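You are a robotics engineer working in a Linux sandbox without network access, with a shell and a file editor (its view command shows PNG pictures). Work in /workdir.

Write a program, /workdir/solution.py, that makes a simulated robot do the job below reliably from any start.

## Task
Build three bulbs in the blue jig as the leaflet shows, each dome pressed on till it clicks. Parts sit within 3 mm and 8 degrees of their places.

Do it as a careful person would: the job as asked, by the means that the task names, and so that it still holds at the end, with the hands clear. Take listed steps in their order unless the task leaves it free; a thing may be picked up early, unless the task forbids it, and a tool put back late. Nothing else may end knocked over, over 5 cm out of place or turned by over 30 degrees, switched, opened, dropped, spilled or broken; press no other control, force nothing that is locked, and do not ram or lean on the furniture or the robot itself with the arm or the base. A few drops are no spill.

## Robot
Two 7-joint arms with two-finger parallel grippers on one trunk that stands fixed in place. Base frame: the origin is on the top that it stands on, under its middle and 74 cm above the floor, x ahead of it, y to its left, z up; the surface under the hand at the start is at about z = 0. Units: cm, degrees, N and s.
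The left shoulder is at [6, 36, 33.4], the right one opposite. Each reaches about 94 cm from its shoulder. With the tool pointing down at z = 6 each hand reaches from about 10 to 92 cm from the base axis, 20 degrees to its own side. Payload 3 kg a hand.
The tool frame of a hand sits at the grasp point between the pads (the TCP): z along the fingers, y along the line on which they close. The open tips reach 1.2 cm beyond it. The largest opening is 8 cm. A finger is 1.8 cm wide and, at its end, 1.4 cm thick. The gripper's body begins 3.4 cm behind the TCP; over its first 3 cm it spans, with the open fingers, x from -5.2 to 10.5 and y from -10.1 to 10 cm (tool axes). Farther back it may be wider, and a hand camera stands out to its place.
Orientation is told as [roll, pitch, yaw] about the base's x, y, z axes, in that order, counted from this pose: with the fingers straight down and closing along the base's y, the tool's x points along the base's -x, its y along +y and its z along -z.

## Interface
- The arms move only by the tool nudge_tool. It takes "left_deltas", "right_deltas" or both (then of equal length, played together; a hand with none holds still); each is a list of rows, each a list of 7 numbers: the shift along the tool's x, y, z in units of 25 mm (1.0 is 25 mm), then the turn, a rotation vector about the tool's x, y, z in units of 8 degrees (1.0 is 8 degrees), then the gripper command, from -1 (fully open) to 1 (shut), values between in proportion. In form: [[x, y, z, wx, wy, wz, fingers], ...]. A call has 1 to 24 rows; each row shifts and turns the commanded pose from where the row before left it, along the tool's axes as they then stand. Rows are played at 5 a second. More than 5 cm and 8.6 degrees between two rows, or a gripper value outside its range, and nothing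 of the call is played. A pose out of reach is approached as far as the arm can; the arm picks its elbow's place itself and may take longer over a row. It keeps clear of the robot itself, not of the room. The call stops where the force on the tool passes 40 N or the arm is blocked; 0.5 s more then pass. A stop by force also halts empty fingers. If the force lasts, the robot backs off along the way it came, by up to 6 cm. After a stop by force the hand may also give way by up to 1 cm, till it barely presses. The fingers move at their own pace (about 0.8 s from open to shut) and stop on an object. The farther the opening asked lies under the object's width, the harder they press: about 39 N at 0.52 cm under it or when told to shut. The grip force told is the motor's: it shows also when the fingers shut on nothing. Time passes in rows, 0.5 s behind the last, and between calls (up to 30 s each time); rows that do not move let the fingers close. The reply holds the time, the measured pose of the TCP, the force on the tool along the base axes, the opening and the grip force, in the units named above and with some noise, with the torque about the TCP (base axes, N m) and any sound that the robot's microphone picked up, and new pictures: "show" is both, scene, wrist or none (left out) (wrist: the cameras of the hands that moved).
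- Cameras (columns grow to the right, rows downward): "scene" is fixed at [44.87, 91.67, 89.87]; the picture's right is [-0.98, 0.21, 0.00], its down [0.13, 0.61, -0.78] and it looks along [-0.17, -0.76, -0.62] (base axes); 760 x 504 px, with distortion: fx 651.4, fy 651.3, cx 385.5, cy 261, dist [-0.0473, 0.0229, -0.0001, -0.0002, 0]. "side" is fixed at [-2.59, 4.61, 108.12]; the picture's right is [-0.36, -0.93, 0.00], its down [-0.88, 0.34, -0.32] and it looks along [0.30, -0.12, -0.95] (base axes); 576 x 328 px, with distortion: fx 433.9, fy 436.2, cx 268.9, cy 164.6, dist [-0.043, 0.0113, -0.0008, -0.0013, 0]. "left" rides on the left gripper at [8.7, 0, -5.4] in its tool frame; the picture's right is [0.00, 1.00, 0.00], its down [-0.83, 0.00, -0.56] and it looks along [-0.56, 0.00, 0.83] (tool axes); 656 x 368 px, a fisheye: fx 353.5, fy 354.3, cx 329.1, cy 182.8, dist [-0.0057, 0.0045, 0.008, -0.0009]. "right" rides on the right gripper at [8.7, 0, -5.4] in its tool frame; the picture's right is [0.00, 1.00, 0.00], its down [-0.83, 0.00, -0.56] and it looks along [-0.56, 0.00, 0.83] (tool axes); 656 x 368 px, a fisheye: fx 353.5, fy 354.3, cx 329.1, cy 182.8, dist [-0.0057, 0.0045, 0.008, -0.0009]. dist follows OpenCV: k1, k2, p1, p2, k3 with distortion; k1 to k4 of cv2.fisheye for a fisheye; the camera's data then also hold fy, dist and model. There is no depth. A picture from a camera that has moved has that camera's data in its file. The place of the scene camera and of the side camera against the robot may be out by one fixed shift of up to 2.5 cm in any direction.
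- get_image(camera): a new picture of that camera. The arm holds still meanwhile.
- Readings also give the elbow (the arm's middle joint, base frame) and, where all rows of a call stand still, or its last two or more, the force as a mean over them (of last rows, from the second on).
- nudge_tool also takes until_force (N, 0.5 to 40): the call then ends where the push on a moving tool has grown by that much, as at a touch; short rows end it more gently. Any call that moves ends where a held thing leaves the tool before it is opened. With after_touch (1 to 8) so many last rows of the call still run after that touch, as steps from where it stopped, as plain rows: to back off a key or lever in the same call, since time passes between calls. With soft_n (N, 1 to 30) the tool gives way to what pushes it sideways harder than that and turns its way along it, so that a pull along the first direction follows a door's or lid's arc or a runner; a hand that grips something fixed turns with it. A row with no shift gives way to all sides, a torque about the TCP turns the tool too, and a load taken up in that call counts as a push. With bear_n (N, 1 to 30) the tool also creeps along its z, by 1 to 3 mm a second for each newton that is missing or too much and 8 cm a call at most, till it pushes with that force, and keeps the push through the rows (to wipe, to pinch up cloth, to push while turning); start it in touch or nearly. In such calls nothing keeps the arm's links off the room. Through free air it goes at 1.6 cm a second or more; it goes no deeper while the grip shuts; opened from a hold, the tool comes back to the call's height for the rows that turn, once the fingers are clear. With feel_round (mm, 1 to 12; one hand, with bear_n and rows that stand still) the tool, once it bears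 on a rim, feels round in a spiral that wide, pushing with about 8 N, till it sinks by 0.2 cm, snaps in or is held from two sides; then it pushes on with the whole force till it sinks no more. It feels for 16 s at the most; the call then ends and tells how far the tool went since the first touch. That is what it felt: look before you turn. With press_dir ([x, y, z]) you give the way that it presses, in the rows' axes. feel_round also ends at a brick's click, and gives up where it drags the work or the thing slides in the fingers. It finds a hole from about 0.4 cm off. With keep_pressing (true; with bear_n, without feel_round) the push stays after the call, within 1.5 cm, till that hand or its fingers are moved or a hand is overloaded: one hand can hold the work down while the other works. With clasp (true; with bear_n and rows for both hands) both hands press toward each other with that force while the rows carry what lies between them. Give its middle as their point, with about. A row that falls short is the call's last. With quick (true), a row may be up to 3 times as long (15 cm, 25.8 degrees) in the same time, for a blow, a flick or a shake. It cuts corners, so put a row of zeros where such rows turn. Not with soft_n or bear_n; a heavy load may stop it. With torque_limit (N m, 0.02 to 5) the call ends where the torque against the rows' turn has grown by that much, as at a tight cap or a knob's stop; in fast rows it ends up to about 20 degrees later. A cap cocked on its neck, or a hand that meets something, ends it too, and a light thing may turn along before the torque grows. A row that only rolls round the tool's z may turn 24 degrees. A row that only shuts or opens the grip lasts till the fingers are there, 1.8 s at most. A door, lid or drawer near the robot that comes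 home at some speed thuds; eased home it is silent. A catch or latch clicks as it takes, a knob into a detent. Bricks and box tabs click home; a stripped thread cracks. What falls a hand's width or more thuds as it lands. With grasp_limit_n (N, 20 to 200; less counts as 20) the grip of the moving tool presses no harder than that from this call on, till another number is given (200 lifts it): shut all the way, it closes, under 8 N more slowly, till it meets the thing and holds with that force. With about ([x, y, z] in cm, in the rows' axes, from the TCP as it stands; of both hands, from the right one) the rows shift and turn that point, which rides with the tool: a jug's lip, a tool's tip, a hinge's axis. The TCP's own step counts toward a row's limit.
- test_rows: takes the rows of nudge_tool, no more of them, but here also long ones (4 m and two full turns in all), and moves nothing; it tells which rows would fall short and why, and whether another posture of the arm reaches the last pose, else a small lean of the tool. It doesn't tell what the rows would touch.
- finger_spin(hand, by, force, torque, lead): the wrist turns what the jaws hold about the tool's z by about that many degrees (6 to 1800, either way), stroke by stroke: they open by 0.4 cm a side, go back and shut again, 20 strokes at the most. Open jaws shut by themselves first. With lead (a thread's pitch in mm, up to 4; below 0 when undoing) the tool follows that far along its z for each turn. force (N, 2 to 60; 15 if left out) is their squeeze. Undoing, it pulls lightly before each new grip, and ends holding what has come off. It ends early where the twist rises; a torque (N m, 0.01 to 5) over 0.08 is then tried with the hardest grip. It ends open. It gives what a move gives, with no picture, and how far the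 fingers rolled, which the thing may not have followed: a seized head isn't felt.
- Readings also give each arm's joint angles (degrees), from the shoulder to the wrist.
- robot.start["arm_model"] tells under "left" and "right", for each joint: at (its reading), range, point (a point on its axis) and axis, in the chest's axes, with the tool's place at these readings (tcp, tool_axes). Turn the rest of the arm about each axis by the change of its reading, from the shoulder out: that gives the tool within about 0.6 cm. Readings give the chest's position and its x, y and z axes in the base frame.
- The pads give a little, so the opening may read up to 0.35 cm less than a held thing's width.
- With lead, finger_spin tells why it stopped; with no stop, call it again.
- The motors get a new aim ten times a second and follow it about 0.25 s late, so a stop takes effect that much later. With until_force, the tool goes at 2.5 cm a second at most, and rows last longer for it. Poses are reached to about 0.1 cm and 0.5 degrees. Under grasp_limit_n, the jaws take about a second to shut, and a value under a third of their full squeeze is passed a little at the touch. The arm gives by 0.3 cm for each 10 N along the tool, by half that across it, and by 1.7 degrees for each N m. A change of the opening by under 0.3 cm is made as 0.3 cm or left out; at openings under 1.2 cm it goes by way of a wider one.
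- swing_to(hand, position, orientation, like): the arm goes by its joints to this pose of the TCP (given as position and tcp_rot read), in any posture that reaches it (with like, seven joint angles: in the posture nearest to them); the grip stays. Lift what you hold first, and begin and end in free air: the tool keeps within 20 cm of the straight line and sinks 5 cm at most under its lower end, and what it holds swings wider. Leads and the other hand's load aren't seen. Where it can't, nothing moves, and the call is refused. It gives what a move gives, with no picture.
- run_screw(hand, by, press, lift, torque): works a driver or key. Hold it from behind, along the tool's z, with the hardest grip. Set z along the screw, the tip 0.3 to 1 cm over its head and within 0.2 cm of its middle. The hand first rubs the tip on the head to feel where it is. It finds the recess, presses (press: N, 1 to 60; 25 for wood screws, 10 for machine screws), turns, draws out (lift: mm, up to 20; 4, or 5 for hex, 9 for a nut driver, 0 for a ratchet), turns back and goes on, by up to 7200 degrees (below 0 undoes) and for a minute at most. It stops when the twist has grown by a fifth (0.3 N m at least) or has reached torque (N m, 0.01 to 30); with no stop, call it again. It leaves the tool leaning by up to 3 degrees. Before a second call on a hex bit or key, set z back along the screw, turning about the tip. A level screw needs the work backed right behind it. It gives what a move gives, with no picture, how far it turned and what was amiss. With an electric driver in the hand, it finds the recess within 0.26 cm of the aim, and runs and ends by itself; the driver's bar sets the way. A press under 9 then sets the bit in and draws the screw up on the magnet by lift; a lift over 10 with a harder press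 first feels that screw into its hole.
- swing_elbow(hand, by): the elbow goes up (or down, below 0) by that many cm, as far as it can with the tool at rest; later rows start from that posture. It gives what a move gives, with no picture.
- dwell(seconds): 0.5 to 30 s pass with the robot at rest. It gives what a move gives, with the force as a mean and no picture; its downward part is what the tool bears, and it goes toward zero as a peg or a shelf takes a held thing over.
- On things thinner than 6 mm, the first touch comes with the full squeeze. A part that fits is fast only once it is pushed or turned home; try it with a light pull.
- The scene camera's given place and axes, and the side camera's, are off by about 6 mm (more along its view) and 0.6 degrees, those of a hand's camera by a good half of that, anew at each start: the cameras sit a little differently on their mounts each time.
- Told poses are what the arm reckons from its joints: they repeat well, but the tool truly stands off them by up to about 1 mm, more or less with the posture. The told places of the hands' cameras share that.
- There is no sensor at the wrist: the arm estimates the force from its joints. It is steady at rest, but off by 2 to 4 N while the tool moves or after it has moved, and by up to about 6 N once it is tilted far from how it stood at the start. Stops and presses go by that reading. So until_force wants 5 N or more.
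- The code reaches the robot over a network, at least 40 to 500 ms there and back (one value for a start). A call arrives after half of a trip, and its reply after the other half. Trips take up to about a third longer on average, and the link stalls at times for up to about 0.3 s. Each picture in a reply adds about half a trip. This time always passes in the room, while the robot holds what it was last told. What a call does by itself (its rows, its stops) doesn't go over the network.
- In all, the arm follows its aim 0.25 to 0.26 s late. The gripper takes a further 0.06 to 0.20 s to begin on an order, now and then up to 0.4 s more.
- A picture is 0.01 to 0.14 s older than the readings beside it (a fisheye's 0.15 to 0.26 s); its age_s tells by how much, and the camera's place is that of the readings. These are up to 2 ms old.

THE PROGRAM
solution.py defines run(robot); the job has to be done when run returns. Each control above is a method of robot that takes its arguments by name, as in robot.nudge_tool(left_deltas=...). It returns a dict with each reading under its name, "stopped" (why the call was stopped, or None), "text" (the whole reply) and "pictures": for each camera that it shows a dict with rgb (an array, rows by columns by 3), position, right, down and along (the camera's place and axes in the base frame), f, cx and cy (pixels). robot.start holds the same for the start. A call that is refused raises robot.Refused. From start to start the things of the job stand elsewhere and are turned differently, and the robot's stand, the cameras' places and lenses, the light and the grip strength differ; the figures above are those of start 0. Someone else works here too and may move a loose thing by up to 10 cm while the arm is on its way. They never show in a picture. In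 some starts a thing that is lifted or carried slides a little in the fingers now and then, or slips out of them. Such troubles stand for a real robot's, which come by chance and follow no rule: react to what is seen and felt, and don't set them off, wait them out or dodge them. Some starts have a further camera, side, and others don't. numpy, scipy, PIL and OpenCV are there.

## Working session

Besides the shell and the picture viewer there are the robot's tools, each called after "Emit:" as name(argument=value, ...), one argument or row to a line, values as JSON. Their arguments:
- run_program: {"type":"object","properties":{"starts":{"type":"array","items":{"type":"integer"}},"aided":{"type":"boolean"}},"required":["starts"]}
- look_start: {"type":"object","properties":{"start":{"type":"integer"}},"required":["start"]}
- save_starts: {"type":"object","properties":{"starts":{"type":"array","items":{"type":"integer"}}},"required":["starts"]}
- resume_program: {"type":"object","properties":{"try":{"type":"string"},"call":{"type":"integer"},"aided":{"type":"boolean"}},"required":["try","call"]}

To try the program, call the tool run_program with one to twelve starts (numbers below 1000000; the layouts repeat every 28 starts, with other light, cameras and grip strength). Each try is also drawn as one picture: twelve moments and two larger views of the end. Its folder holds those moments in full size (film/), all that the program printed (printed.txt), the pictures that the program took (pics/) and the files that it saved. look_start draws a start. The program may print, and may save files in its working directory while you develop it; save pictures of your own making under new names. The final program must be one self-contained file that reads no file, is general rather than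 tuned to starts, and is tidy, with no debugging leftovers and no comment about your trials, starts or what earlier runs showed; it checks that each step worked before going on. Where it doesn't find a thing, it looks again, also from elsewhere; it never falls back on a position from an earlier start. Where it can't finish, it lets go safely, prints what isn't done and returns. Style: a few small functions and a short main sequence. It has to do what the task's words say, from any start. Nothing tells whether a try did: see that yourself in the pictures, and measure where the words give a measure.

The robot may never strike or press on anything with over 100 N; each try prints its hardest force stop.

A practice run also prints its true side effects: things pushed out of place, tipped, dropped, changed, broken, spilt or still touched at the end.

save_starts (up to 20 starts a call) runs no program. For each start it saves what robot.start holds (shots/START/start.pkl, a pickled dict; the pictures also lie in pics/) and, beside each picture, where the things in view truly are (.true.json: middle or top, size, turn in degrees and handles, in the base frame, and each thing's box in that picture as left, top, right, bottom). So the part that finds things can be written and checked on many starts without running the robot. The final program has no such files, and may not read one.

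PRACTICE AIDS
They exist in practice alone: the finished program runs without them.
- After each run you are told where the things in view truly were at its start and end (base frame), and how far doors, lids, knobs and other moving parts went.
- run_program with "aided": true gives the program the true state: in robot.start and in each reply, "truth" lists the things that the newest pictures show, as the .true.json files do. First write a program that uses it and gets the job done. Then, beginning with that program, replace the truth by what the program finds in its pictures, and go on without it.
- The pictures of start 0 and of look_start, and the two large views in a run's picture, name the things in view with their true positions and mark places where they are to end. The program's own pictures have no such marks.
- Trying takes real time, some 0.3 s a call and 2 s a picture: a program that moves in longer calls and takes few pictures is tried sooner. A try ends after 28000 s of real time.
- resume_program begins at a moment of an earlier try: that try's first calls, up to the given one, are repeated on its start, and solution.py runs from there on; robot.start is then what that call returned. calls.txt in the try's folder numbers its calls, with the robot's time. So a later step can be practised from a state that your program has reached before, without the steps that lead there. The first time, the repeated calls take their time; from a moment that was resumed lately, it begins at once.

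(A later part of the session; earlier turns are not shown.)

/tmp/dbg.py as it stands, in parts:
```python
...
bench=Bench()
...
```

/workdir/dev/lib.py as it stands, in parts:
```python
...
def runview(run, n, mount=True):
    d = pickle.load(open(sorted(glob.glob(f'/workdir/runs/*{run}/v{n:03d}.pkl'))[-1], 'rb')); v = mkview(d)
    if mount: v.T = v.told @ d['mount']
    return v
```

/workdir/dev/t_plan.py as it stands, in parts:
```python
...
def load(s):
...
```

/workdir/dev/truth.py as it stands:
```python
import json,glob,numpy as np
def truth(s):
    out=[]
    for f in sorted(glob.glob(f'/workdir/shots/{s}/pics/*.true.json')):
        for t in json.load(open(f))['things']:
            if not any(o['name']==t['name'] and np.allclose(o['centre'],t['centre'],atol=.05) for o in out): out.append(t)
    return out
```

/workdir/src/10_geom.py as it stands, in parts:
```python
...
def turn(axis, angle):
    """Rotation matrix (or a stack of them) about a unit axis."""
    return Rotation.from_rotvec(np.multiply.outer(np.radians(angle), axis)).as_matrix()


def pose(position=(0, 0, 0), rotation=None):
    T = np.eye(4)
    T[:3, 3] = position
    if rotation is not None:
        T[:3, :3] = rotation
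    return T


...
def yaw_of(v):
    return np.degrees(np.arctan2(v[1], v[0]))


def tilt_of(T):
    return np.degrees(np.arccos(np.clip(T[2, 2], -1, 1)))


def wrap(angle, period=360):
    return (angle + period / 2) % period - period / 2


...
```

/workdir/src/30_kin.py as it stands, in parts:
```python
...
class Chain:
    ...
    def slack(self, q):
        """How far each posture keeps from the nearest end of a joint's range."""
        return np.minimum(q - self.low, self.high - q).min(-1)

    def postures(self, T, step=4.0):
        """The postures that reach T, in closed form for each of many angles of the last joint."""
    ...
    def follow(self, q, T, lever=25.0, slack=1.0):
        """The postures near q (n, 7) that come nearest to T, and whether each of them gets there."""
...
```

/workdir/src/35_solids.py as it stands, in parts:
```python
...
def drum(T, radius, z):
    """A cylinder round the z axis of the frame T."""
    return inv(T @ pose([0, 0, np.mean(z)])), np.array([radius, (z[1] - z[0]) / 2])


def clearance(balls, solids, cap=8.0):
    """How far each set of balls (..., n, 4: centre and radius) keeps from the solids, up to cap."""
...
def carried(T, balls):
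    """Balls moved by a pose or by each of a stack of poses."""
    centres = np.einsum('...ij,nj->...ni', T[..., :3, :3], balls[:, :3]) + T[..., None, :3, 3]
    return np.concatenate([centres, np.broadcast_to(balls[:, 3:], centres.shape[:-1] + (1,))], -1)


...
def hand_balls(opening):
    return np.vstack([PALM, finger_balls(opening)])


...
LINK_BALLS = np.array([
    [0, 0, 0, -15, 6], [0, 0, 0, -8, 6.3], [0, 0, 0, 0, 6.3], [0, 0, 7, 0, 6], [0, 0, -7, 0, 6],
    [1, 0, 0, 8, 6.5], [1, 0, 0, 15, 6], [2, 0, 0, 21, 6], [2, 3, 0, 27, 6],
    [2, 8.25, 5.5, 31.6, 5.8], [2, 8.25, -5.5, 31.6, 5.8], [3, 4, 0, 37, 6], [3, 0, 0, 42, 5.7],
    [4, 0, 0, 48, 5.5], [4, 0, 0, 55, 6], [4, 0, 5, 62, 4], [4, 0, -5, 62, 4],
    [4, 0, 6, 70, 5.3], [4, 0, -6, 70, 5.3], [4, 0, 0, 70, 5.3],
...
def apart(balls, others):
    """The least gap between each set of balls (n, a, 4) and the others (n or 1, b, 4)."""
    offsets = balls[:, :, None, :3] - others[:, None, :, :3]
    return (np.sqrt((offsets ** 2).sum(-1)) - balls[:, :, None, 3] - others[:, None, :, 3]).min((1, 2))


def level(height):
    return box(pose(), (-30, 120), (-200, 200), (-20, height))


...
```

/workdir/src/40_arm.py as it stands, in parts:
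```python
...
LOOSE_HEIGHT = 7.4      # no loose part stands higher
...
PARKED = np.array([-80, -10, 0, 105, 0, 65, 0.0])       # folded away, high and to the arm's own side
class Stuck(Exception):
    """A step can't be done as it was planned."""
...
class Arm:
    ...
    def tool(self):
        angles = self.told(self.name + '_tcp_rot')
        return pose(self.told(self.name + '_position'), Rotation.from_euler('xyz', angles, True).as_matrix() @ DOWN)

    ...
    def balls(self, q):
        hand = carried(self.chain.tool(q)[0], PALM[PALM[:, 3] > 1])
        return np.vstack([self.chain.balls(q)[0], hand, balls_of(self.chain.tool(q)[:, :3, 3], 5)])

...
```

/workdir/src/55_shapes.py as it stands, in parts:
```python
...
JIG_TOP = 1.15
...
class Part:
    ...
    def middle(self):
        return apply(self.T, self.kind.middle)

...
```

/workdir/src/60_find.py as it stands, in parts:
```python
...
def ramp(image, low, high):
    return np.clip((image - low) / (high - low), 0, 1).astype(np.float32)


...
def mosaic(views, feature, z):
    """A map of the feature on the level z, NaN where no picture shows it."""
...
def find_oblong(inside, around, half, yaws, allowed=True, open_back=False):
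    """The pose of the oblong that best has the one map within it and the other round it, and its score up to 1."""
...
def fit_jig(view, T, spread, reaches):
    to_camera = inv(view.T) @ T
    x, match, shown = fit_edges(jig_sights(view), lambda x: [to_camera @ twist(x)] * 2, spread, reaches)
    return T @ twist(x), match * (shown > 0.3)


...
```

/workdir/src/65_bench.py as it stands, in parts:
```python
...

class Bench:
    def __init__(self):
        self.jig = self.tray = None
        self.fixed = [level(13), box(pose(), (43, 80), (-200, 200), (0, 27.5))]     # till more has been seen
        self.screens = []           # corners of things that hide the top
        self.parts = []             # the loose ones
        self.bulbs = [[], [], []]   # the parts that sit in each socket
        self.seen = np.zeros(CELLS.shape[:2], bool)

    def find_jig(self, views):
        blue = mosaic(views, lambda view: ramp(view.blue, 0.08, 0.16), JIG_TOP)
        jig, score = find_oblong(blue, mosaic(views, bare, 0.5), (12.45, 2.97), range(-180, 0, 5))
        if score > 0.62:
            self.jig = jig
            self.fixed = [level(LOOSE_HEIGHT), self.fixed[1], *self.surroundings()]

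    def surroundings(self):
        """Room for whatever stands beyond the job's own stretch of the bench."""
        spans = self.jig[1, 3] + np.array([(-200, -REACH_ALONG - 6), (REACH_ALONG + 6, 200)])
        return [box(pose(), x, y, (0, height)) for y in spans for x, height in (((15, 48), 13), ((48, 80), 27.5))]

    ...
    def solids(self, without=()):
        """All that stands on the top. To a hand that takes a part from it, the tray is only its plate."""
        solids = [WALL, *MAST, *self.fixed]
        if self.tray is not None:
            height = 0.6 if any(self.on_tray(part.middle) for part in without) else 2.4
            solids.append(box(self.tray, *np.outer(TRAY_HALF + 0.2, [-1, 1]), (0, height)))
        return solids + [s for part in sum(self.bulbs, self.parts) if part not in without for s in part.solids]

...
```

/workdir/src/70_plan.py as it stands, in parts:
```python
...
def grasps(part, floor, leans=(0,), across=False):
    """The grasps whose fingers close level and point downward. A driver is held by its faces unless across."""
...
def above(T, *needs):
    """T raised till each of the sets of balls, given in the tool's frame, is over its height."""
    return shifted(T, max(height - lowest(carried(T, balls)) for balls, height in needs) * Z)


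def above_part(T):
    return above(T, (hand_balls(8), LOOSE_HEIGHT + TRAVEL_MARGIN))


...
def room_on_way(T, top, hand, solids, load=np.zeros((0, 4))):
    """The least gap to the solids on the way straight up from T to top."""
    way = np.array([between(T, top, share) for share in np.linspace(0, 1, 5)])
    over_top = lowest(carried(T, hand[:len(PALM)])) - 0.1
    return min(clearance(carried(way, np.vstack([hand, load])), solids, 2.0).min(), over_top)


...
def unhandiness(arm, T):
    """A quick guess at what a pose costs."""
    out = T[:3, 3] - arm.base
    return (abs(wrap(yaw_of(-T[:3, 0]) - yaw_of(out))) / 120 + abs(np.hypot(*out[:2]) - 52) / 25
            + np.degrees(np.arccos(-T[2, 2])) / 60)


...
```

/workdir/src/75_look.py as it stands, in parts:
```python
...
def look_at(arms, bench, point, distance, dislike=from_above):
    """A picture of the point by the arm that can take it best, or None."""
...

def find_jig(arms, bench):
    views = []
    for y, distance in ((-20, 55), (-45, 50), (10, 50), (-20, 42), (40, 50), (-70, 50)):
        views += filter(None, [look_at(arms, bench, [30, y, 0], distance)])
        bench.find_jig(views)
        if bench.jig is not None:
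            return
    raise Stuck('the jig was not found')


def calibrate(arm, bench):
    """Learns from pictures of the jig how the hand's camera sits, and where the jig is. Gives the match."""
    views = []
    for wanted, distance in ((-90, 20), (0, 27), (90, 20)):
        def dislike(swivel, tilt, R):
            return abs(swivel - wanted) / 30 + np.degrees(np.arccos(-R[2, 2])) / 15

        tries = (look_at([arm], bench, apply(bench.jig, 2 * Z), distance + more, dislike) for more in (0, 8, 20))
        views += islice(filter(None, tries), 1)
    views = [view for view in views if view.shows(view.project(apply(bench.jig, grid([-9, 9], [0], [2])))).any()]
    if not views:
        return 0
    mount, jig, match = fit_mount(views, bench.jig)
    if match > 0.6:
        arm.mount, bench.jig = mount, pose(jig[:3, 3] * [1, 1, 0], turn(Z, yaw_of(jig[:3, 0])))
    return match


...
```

View /workdir/dev/m1.png

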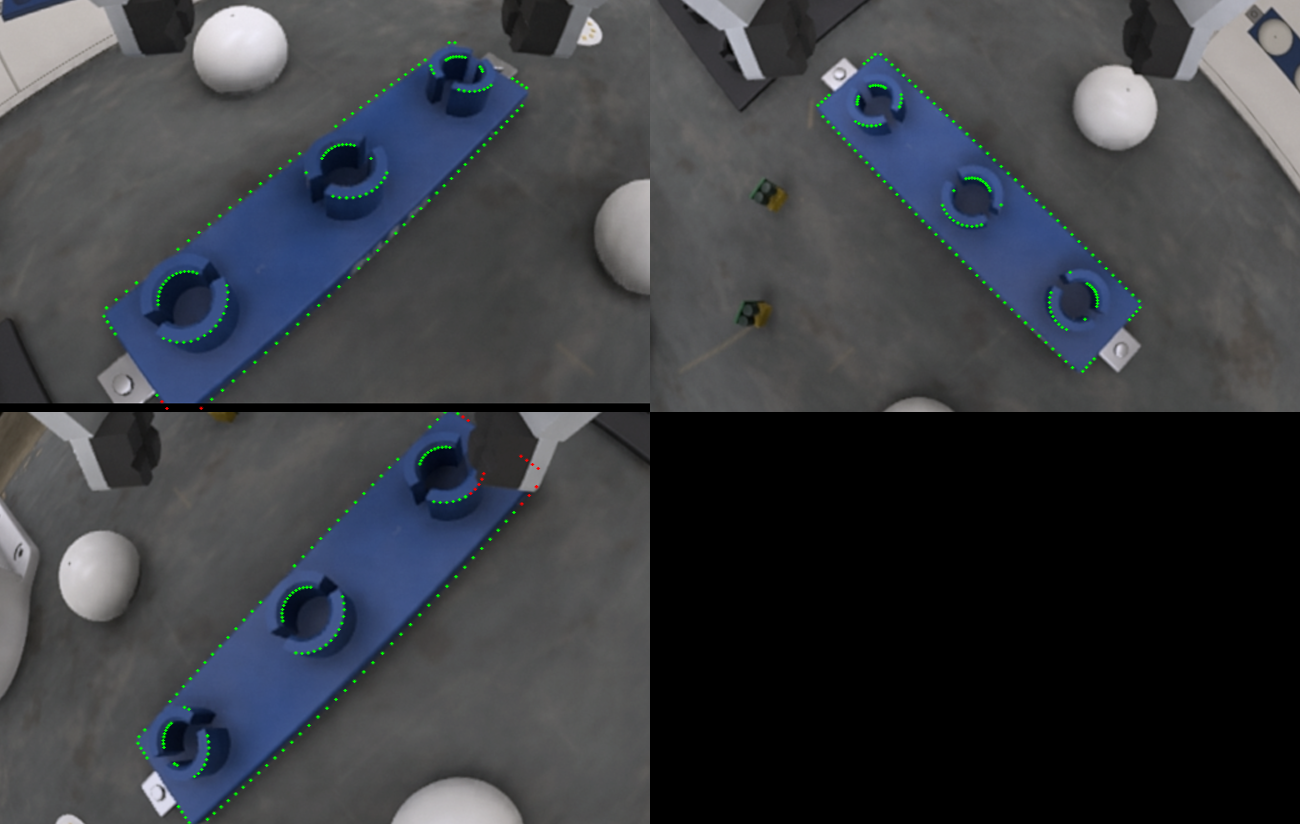

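```bash
cd /workdir && python3 - <<'EOF'
import re
p='src/65_bench.py'; s=open(p).read()
old=s[s.index("    def find_jig(self, views):"):s.index("    def surroundings(self):")]
new='''    def set_jig(self, T):
        if self.jig is None:
            self.jig = T
            self.fixed = [level(LOOSE_HEIGHT), self.fixed[1], *self.surroundings()]
        self.jig = pose(T[:3, 3] * [1, 1, 0], turn(Z, yaw_of(T[:3, 0])))

'''
s=s.replace(old,new)
s=s.replace('''class Bench:
''','''def guess_jig(views):
    blue = mosaic(views, lambda view: ramp(view.blue, 0.07, 0.14), JIG_TOP)
    return find_oblong(blue, mosaic(views, bare, 0.5), (12.45, 2.97), range(-180, 0, 5))


class Bench:
''')
open(p,'w').write(s)
p='src/75_look.py'; s=open(p).read()
old=s[s.index("def find_jig(arms, bench):"):s.index("def calibrate(")]
new='''def find_jig(arms, bench):
    """Looks along the bench for a blue oblong, and makes sure of it from right above."""
    views = []
    for y, distance in ((-20, 55), (10, 50), (-45, 50), (-20, 42), (40, 50), (-70, 50)):
        views += filter(None, [look_at(arms, bench, [30, y, 0], distance)])
        jig, score = guess_jig(views)
        view = score > 0.3 and look_at(arms, bench, jig[:3, 3], 42)
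        if view:
            views.append(view)
            jig, match = fit_jig(view, guess_jig([view])[0], [1, 1, 0.5, 0.5, 0.5, 3], (10, 6, 4, 3, 2))
            if match > 0.6:
                return bench.set_jig(jig)
    raise Stuck('the jig was not found')


'''
s=s.replace(old,new)
s=s.replace("        arm.mount, bench.jig = mount, pose(jig[:3, 3] * [1, 1, 0], turn(Z, yaw_of(jig[:3, 0])))\n","        arm.mount = mount\n        bench.set_jig(jig)\n")
open(p,'w').write(s)
p='src/70_plan.py'; s=open(p).read()
s=s.replace("np.degrees(np.arccos(-T[2, 2])) / 60","(180 - tilt_of(T)) / 60")
open(p,'w').write(s)
EOF
cat > /tmp/m.py <<'EOF'
exec(open('/workdir/dev/lib.py').read())
for run,n in [('start80',3),('start80',1),('start82',1),('start77',1),('start77',2),('start56',1),('start74',1),('start59',1)]:
    v=runview(run,n,False); j,sc=guess_jig([v]); T,m=fit_jig(v,j,[1, 1, 0.5, 0.5, 0.5, 3], (10, 6, 4, 3, 2)); print(run,n,j[:2,3],round(float(sc),2),T[:3,3],round(m,2))
EOF
python3 /tmp/m.py
cat > dev/t_why2.py <<'EOF'
import sys; _a=sys.argv; sys.argv=['x']; exec(open('/workdir/dev/t_plan.py').read().split("if __name__")[0])
def parts_of(arm,q,hand,solids):
    self=arm; links = self.chain.balls(q)
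    fore = np.concatenate([links[:, LINK_BALLS[:, 0] >= 4], carried(self.chain.tool(q), hand)], 1)
    bases = [drum(pose(a.base), 10.3, (-5, 19)) for a in (self, self.other)]
    bulky = fore[:, fore[0, :, 3] > 1]
    return np.stack([self.chain.slack(q)-2.5,clearance(links[:, 7:], solids) - 2, clearance(fore, bases),apart(bulky, links[:, LINK_BALLS[:, 0] <= 1]) - 3,
                       apart(np.concatenate([links[:, 5:13], bulky], 1), self.other.balls(PARKED)[None]) - 4.5],1)
def why(s,xy):
    arms,b,d=load(s)
    part=min(b.parts,key=lambda p:np.linalg.norm(p.middle[:2]-xy))
    base=min(arms,key=lambda a:np.linalg.norm(part.middle-a.base)).base
    print('==',s%28,part.kind.name,part.middle,'r',np.linalg.norm((part.middle-base)[:2]).round(1))
    for arm in arms:
        res=[]
        for g in grasps(part,0,(20,25,29,32,-20,-30,-38,-44,-47,-50,-53,-56,38,44,47,50,53,56,60),True):
            T=part.T@g.tool; hand=hand_balls(g.opening); solids=b.solids([part]); top=above_part(T); room=room_on_way(T,top,hand,solids)
            if room<0.2 or clearance(carried(T,hand)[None],[drum(pose(base),10.3,(-5,19))])[0]<-0.3: continue
            q=arm.chain.postures(T,5)
            if not len(q): continue
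            a=parts_of(arm,q,hand,solids); i=a.min(1).argmax()
            q2,ok=arm.chain.follow(q,top); c=parts_of(arm,q2,hand,solids); c[~ok,0]=-9; j=np.minimum(a,c).min(1).argmax()
            res.append((np.minimum(a,c)[j].min(),a[i].min(),round(np.degrees(np.arcsin(-T[2,0]))),round(wrap(yaw_of(T[:3,2])-yaw_of(base-part.middle))),round(room,2),a[i].round(1),np.minimum(a,c)[j].round(1)))
        res.sort(key=lambda r:-r[0]-r[1])
        for r in res[:2]: print('  ',arm.name[0],'lean',r[2],'off',r[3],'room',r[4],'at',r[5],'both',r[6],sum(r[0]>0 for r in res))
for a in _a[1:]:
    s,x,y=map(int,a.split(',')); why(s,np.array([x,y]))
EOF
export OMP_NUM_THREADS=1 OPENBLAS_NUM_THREADS=1; (python3 dev/t_why2.py 57,19,-33 58,2,-24 61,5,-23 64,13,-27 66,16,-44 >/tmp/a.txt 2>&1 & python3 dev/t_why2.py 67,16,-44 68,11,-48 72,17,-31 77,10,47 79,19,-38 > /tmp/b.txt 2>&1; wait); cat /tmp/a.txt /tmp/b.txt | sed 's/  */ /g'
```

```text
start80 3 [30.  -3.5] 0.64 [29.91 -3.19  0.83] 0.95
start80 1 [30.  -6.5] 0.55 [29.82 -6.05  0.66] 0.51
start82 1 [28.5 -5. ] 0.64 [28.76 -5.76  0.28] 0.57
start77 1 [28. 14.] 0.06 [28.77 13.87  0.01] 0.45
start77 2 [29. 15.] 0.66 [28.83 17.01  0.47] 0.98
start56 1 [ 29. -13.] 0.72 [ 28.96 -13.18   0.08] 1.0
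start74 1 [ 24. -58.] 0.63 [ 23.76 -58.14   0.31] 0.99
start59 1 [29.  -5.5] 0.62 [29.24 -6.2   0.42] 0.55
== 1 plate [ 19.18 -32.52 0.15] r 13.6
 l lean 20 off 15 room 0.29 at [ 2.7 6. -0.1 20.2 0.2] both [15.4 6. -0.2 20.2 -1.1] 0
 l lean 20 off 30 room 0.29 at [ 1.9 6. -0.1 19.7 1.2] both [14.5 6. -0.1 19.9 -1.3] 0
 r lean 20 off 30 room 0.29 at [ 2.4 6. -0.1 2. 40.3] both [-0.1 6. -0.1 1.3 38. ] 0
 r lean 20 off -30 room 0.37 at [ 4.1 6. -0.1 2.5 43.7] both [-0. 6. -0.1 1.3 46.6] 0
== 2 plate [ 2.32 -23.84 0.15] r 12.7
 l lean 30 off -2 room 0.84 at [ 5.5 2.2 0.2 17.1 0.4] both [15.5 0.6 0.2 15.7 0.1] 1
 l lean 30 off 13 room 0.84 at [ 0.5 1.2 0. 16.9 0.8] both [ 0.5 0.5 0. 15.9 -0.1] 1
 r lean -50 off -2 room 0.55 at [10.7 -2.3 -0.3 2.4 28.6] both [ 4.5 -2.3 -0.3 0.4 28.2] 0
 r lean 30 off 28 room 0.84 at [ 4. -1.4 -0.1 4.7 27.2] both [-9. 2.5 -0. -4.4 28.4] 0
== 5 plate [ 5.31 -22.97 0.14] r 13.1
== 8 driver [ 13.26 -27.18 1.5 ] r 11.4
== 10 plate [ 16.48 -43.85 0.15] r 13.1
 r lean -50 off 37 room 0.55 at [11.4 6. 0.1 2.9 60.3] both [ 6.2 6. 0.1 0.2 59.7] 6
 r lean -50 off 7 room 0.55 at [ 4.1 5.2 0.1 2.7 26.8] both [ 4.1 5.2 0.1 1.7 26. ] 6
== 11 driver [ 15.73 -44.1 1.5 ] r 12.7
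 r lean -56 off 2 room 1.31 at [ 4.1 1.7 1.8 3.8 30.3] both [ 4.1 1.7 1.8 3.3 29.7] 4
 r lean -53 off 2 room 1.71 at [ 8.5 2.7 1.2 3.2 55.7] both [ 4.3 2.7 1.2 2.8 51.3] 4
== 12 plate [ 11.47 -47.59 0.15] r 12.8
 r lean -50 off 35 room 0.55 at [ 6.7 3. -0.2 2.6 56.2] both [ 5.5 3. -0.2 -0.1 56.7] 0
 r lean -50 off 5 room 0.55 at [ 5.9 6. -0.2 2.5 55.4] both [ 0.9 6. -0.2 1.4 49.9] 0
== 16 driver [ 17.31 -31.52 1.5 ] r 12.2
 l lean -56 off -5 room 0.55 at [21.6 1.5 1.3 20.8 1.8] both [21.6 1.5 1.3 20.3 1.3] 5
 l lean -60 off -5 room 0.32 at [10.6 0.7 1.5 20.9 2.6] both [ 7. 0.7 1.5 20.4 1.3] 5
 r lean -56 off -5 room 0.55 at [ 2.6 2. 1.3 3.3 38.1] both [ 2.6 2. 1.3 2.8 38.1] 4
 r lean -60 off -5 room 0.32 at [11.9 0.7 1.5 4.1 44. ] both [ 7.7 0.7 1.5 3.5 43.2] 4
== 21 driver [10.21 46.98 1.5 ] r 11.7
== 23 plate [ 19.15 -37.97 0.15] r 13.3
 l lean -50 off 39 room 0.55 at [ 1.9 1.3 0.2 21.7 1.6] both [16.5 3.1 0.2 21.1 0.5] 3
 l lean -50 off 24 room 0.55 at [ 3.4 0.3 0.2 22.4 1.3] both [ 2. 0.5 0.2 22.1 0.5] 3
 r lean -50 off -36 room 0.55 at [11.3 3.7 0.3 3.1 27.3] both [ 0.5 3.7 0.3 1. 43.7] 6
 r lean -50 off -6 room 0.55 at [13.1 2.2 0.3 2.9 22.4] both [ 7.6 2.2 0.3 1.3 21.9] 6
```

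```bash
cd /workdir && sed -i 's/            if match > 0.6:\n                return bench/XX/' src/75_look.py && python3 - <<'EOF'
p='/workdir/src/75_look.py'; s=open(p).read()
s=s.replace("            if match > 0.6:\n                return bench","            if match > 0.7:\n                return bench"); open(p,'w').write(s)
EOF
ls dev/*.py | tr '\n' ' '; ls runs/009_start0; cat runs/009_start0/printed.txt | cut -c1-260 | head -50; cat dev/e9.py 2>/dev/null | head -60
```

```text
dev/base.py dev/e10.py dev/e12.py dev/e8.py dev/e9.py dev/exp_common.py dev/fk0.py dev/lib.py dev/log.py dev/m2.py dev/m_jig.py dev/m_parts.py dev/meas.py dev/mock.py dev/mont.py dev/t_find.py dev/t_fit.py dev/t_fixed.py dev/t_kin.py dev/t_mock.py dev/t_near.py dev/t_pairs.py dev/t_pairs2.py dev/t_plan.py dev/t_why.py dev/t_why2.py dev/truth.py calls.txt
film
film.png
pics
printed.txt
solution.py
P right [[15.5, -36.5, 1.9], 0, 45, [19.29, -36.51, 5.74], [92.2, -24.2, -109.2, 169.5, -34.9, 57.3, 25.0], [92.2, -24.2, -109.2, 169.5, -34.9, 57.3, 25.0], null]
P right [[15.5, -36.5, 2.4], 0, 55, [17.78, -36.53, 4.02], [80.5, -70.6, -116.6, 159.4, -62.8, 95.9, 50.3], [80.5, -70.6, -116.6, 159.4, -62.8, 95.9, 50.3], null]
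P right [[15.5, -36.5, 3.6], 0, 65, [17.75, -36.53, 4.66], [87.4, -70.7, -119.5, 153.8, -54.7, 99.5, 50.2], [87.4, -70.7, -119.5, 153.8, -54.7, 99.5, 50.2], null]
P right [[15.5, -36.5, 2.2], 30, 50, [18.83, -34.51, 5.47], [93.0, -80.8, -110.3, 161.5, -71.1, 111.0, 46.9], [93.0, -80.8, -110.3, 161.5, -71.1, 111.0, 46.9], null]
P right [[15.5, -36.5, 3.6], -30, 55, [17.93, -37.92, 5.59], [54.0, -78.1, -115.2, 160.8, -61.4, 97.4, 60.0], [54.0, -78.1, -115.2, 160.8, -61.4, 97.4, 60.0], null]
   refused [  41.   28.  -48.  154. -155.  -33.  -32.] it found no way there; nothing moved
   refused [  65.  -93.  -99.  165.  -67.  115. -123.] it found no way there; nothing moved
   refused [ 111.  -31. -125.  155.  155.  -33.   42.] it found no way there; nothing moved
P right [[15.5, -36.5, 6.0], 180, -45, [18.04, -36.5, 8.59], [70.4, -28.4, -88.9, 172.7, -36.0, 65.2, -153.7], [70.4, -28.4, -88.9, 172.7, -36.0, 65.2, -153.7], null]
P right [[15.5, -36.5, 6.0], 0, 50, [18.97, -36.43, 8.88], [70.1, -81.9, -104.8, 162.7, -61.9, 108.5, 55.0], [70.1, -81.9, -104.8, 162.7, -61.9, 108.5, 55.0], null]
P right [[10.226182617406995, -45.0630778703665, 2.1], -65, 50, [11.02, -46.61, 3.56], [9.3, -78.8, -116.0, 161.7, -70.8, 101.1, 54.2], [9.3, -78.8, -116.0, 161.7, -70.8, 101.1, 54.2], null]
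P right [[10.226182617406995, -45.0630778703665, 2.1], -45, 50, [11.79, -46.64, 3.97], [22.7, -77.7, -114.0, 161.6, -71.7, 104.8, 48.6], [22.7, -77.7, -114.0, 161.6, -71.7, 104.8, 48.6], null]
P right [[6.000000000000001, -46.0, 2.1], -75, 50, [6.56, -47.93, 3.75], [-4.6, -76.5, -114.7, 161.6, -71.0, 102.5, 49.3], [-4.6, -76.5, -114.7, 161.6, -71.0, 102.5, 49.3], null]
   refused [ 26.  58.  56. 142.  -0. -30. 114.] it found no way there; nothing moved
noik [1.5, -25.5, 2.1] 80 50
P left [[1.5, -25.5, 1.8], 240, -30, [3.15, -22.6, 7.53], [100.2, 29.4, -3.0, 122.4, 90.8, 12.2, -109.6], [-60.8, -15.6, 0.2, 130.3, -0.3, 85.3, -0.7], null]
   refused [ 91.  26.   5. 139.   7. -15.  -8.] it found no way there; nothing moved
   refused [  90.   28.  -11.  119.   77.   32. -116.] it found no way there; nothing moved
   refused [118.  36. -38. 112.  54.  40. -86.] it found no way there; nothing moved
def lean(yaw,t): return turn(Z,yaw)@DOWN@turn(Y,t)
def own(C,q):
    B=C.balls(q); far=B[:,LINK_BALLS[:,0]>=4]; near=B[:,LINK_BALLS[:,0]<=1]
    return (np.linalg.norm(far[:,:,None,:3]-near[:,None,:,:3],axis=-1)-far[:,:,None,3]-near[:,None,:,3]).min((1,2))
def run(robot):
    np.set_printoptions(precision=2, suppress=True, linewidth=200)
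    st = {'r': robot.start}
    AR = {h:Arm(robot,h,st) for h in ('left','right')}
    CH = {h:Chain(robot.start['arm_model'][h], np.array(robot.start['chest position'])) for h in AR}
    J = lambda h: np.array(st['r'][h+'_joint angles'])
    def sw(h,T,q):
        try:
            st['r']=robot.swing_to(hand=h, position=[float(x) for x in T[:3, 3]], orientation=[float(x) for x in R_to_rpy(T[:3, :3])], like=[float(x) for x in q]); return True
        except robot.Refused as e:
            print('   refused', np.round(q), e); return False
    def probe(h,p,yaw,t,flip,back=9):
        C,A=CH[h],AR[h]
        T=pose(p,lean(yaw,t)); H=T@pose([0,0,-back]); H[2,3]=max(H[2,3],7)
        q=C.postures(between(T,H,0.15),3); q=q[(np.abs(q[:,4])>110)==flip]
        if not len(q): print('noik',p,yaw,t); return
        q2,ok=C.follow(q,H,30)
        sc=np.minimum(np.minimum(C.slack(q),C.slack(q2)),2*np.minimum(own(C,q),own(C,q2)))-100*~ok-0.01*np.abs(q2-J(h)).sum(1); i=np.argmax(sc)
        if not sw(h,H,q2[i]): return
        rr=A.move(p,T[:3,:3],step=2,show='none'); print('P',h,json.dumps([list(map(float,p)),yaw,t,rr[h+'_position'],rr[h+'_joint angles'],rr['right_joint angles'],rr['stopped']]))
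        A.move(H[:3,3],T[:3,:3],step=4,show='none')
    for a in AR.values(): a.width(2.4)
    for yaw,t,flip,z in [(0,45,False,1.9),(0,55,False,2.4),(0,65,False,3.6),(30,50,False,2.2),(-30,55,False,3.6),(180,-30,True,1.8),(180,-40,False,3.4),(150,-30,True,1.8),(180,-45,False,6),(0,50,False,6)]:
        probe('right',[6+9.5,-36.5,z],yaw,t,flip)
    for az,yaw,t,z in [(-65,0,50,2.1),(-65,20,50,2.1),(-90,15,50,2.1)]:
        probe('right',[6+10*np.cos(np.radians(az)),-36+10*np.sin(np.radians(az)),z],az+yaw,t,False)
    T=pose([25,-70,35],lean(-60,20)); q=CH['right'].postures(T); sw('right',T,q[np.argmin(np.abs(q[:,2])+np.abs(q[:,4]))])
    T=pose([20,-15,25],lean(-90,0)); q=CH['left'].postures(T); sw('left',T,q[np.argmin(np.abs(q[:,2])+np.abs(q[:,4]))])
    for p,yaw,t in [([1.5,-25.5,2.1],60,50),([1.5,-25.5,2.1],80,50),([1.5,-25.5,1.8],240,-30),([1.5,-25.5,1.8],265,-30),([12,-29,3.6],230,-35),([12,-29,3.6],230,-15)]:
        probe('left',p,yaw,t,False)
```

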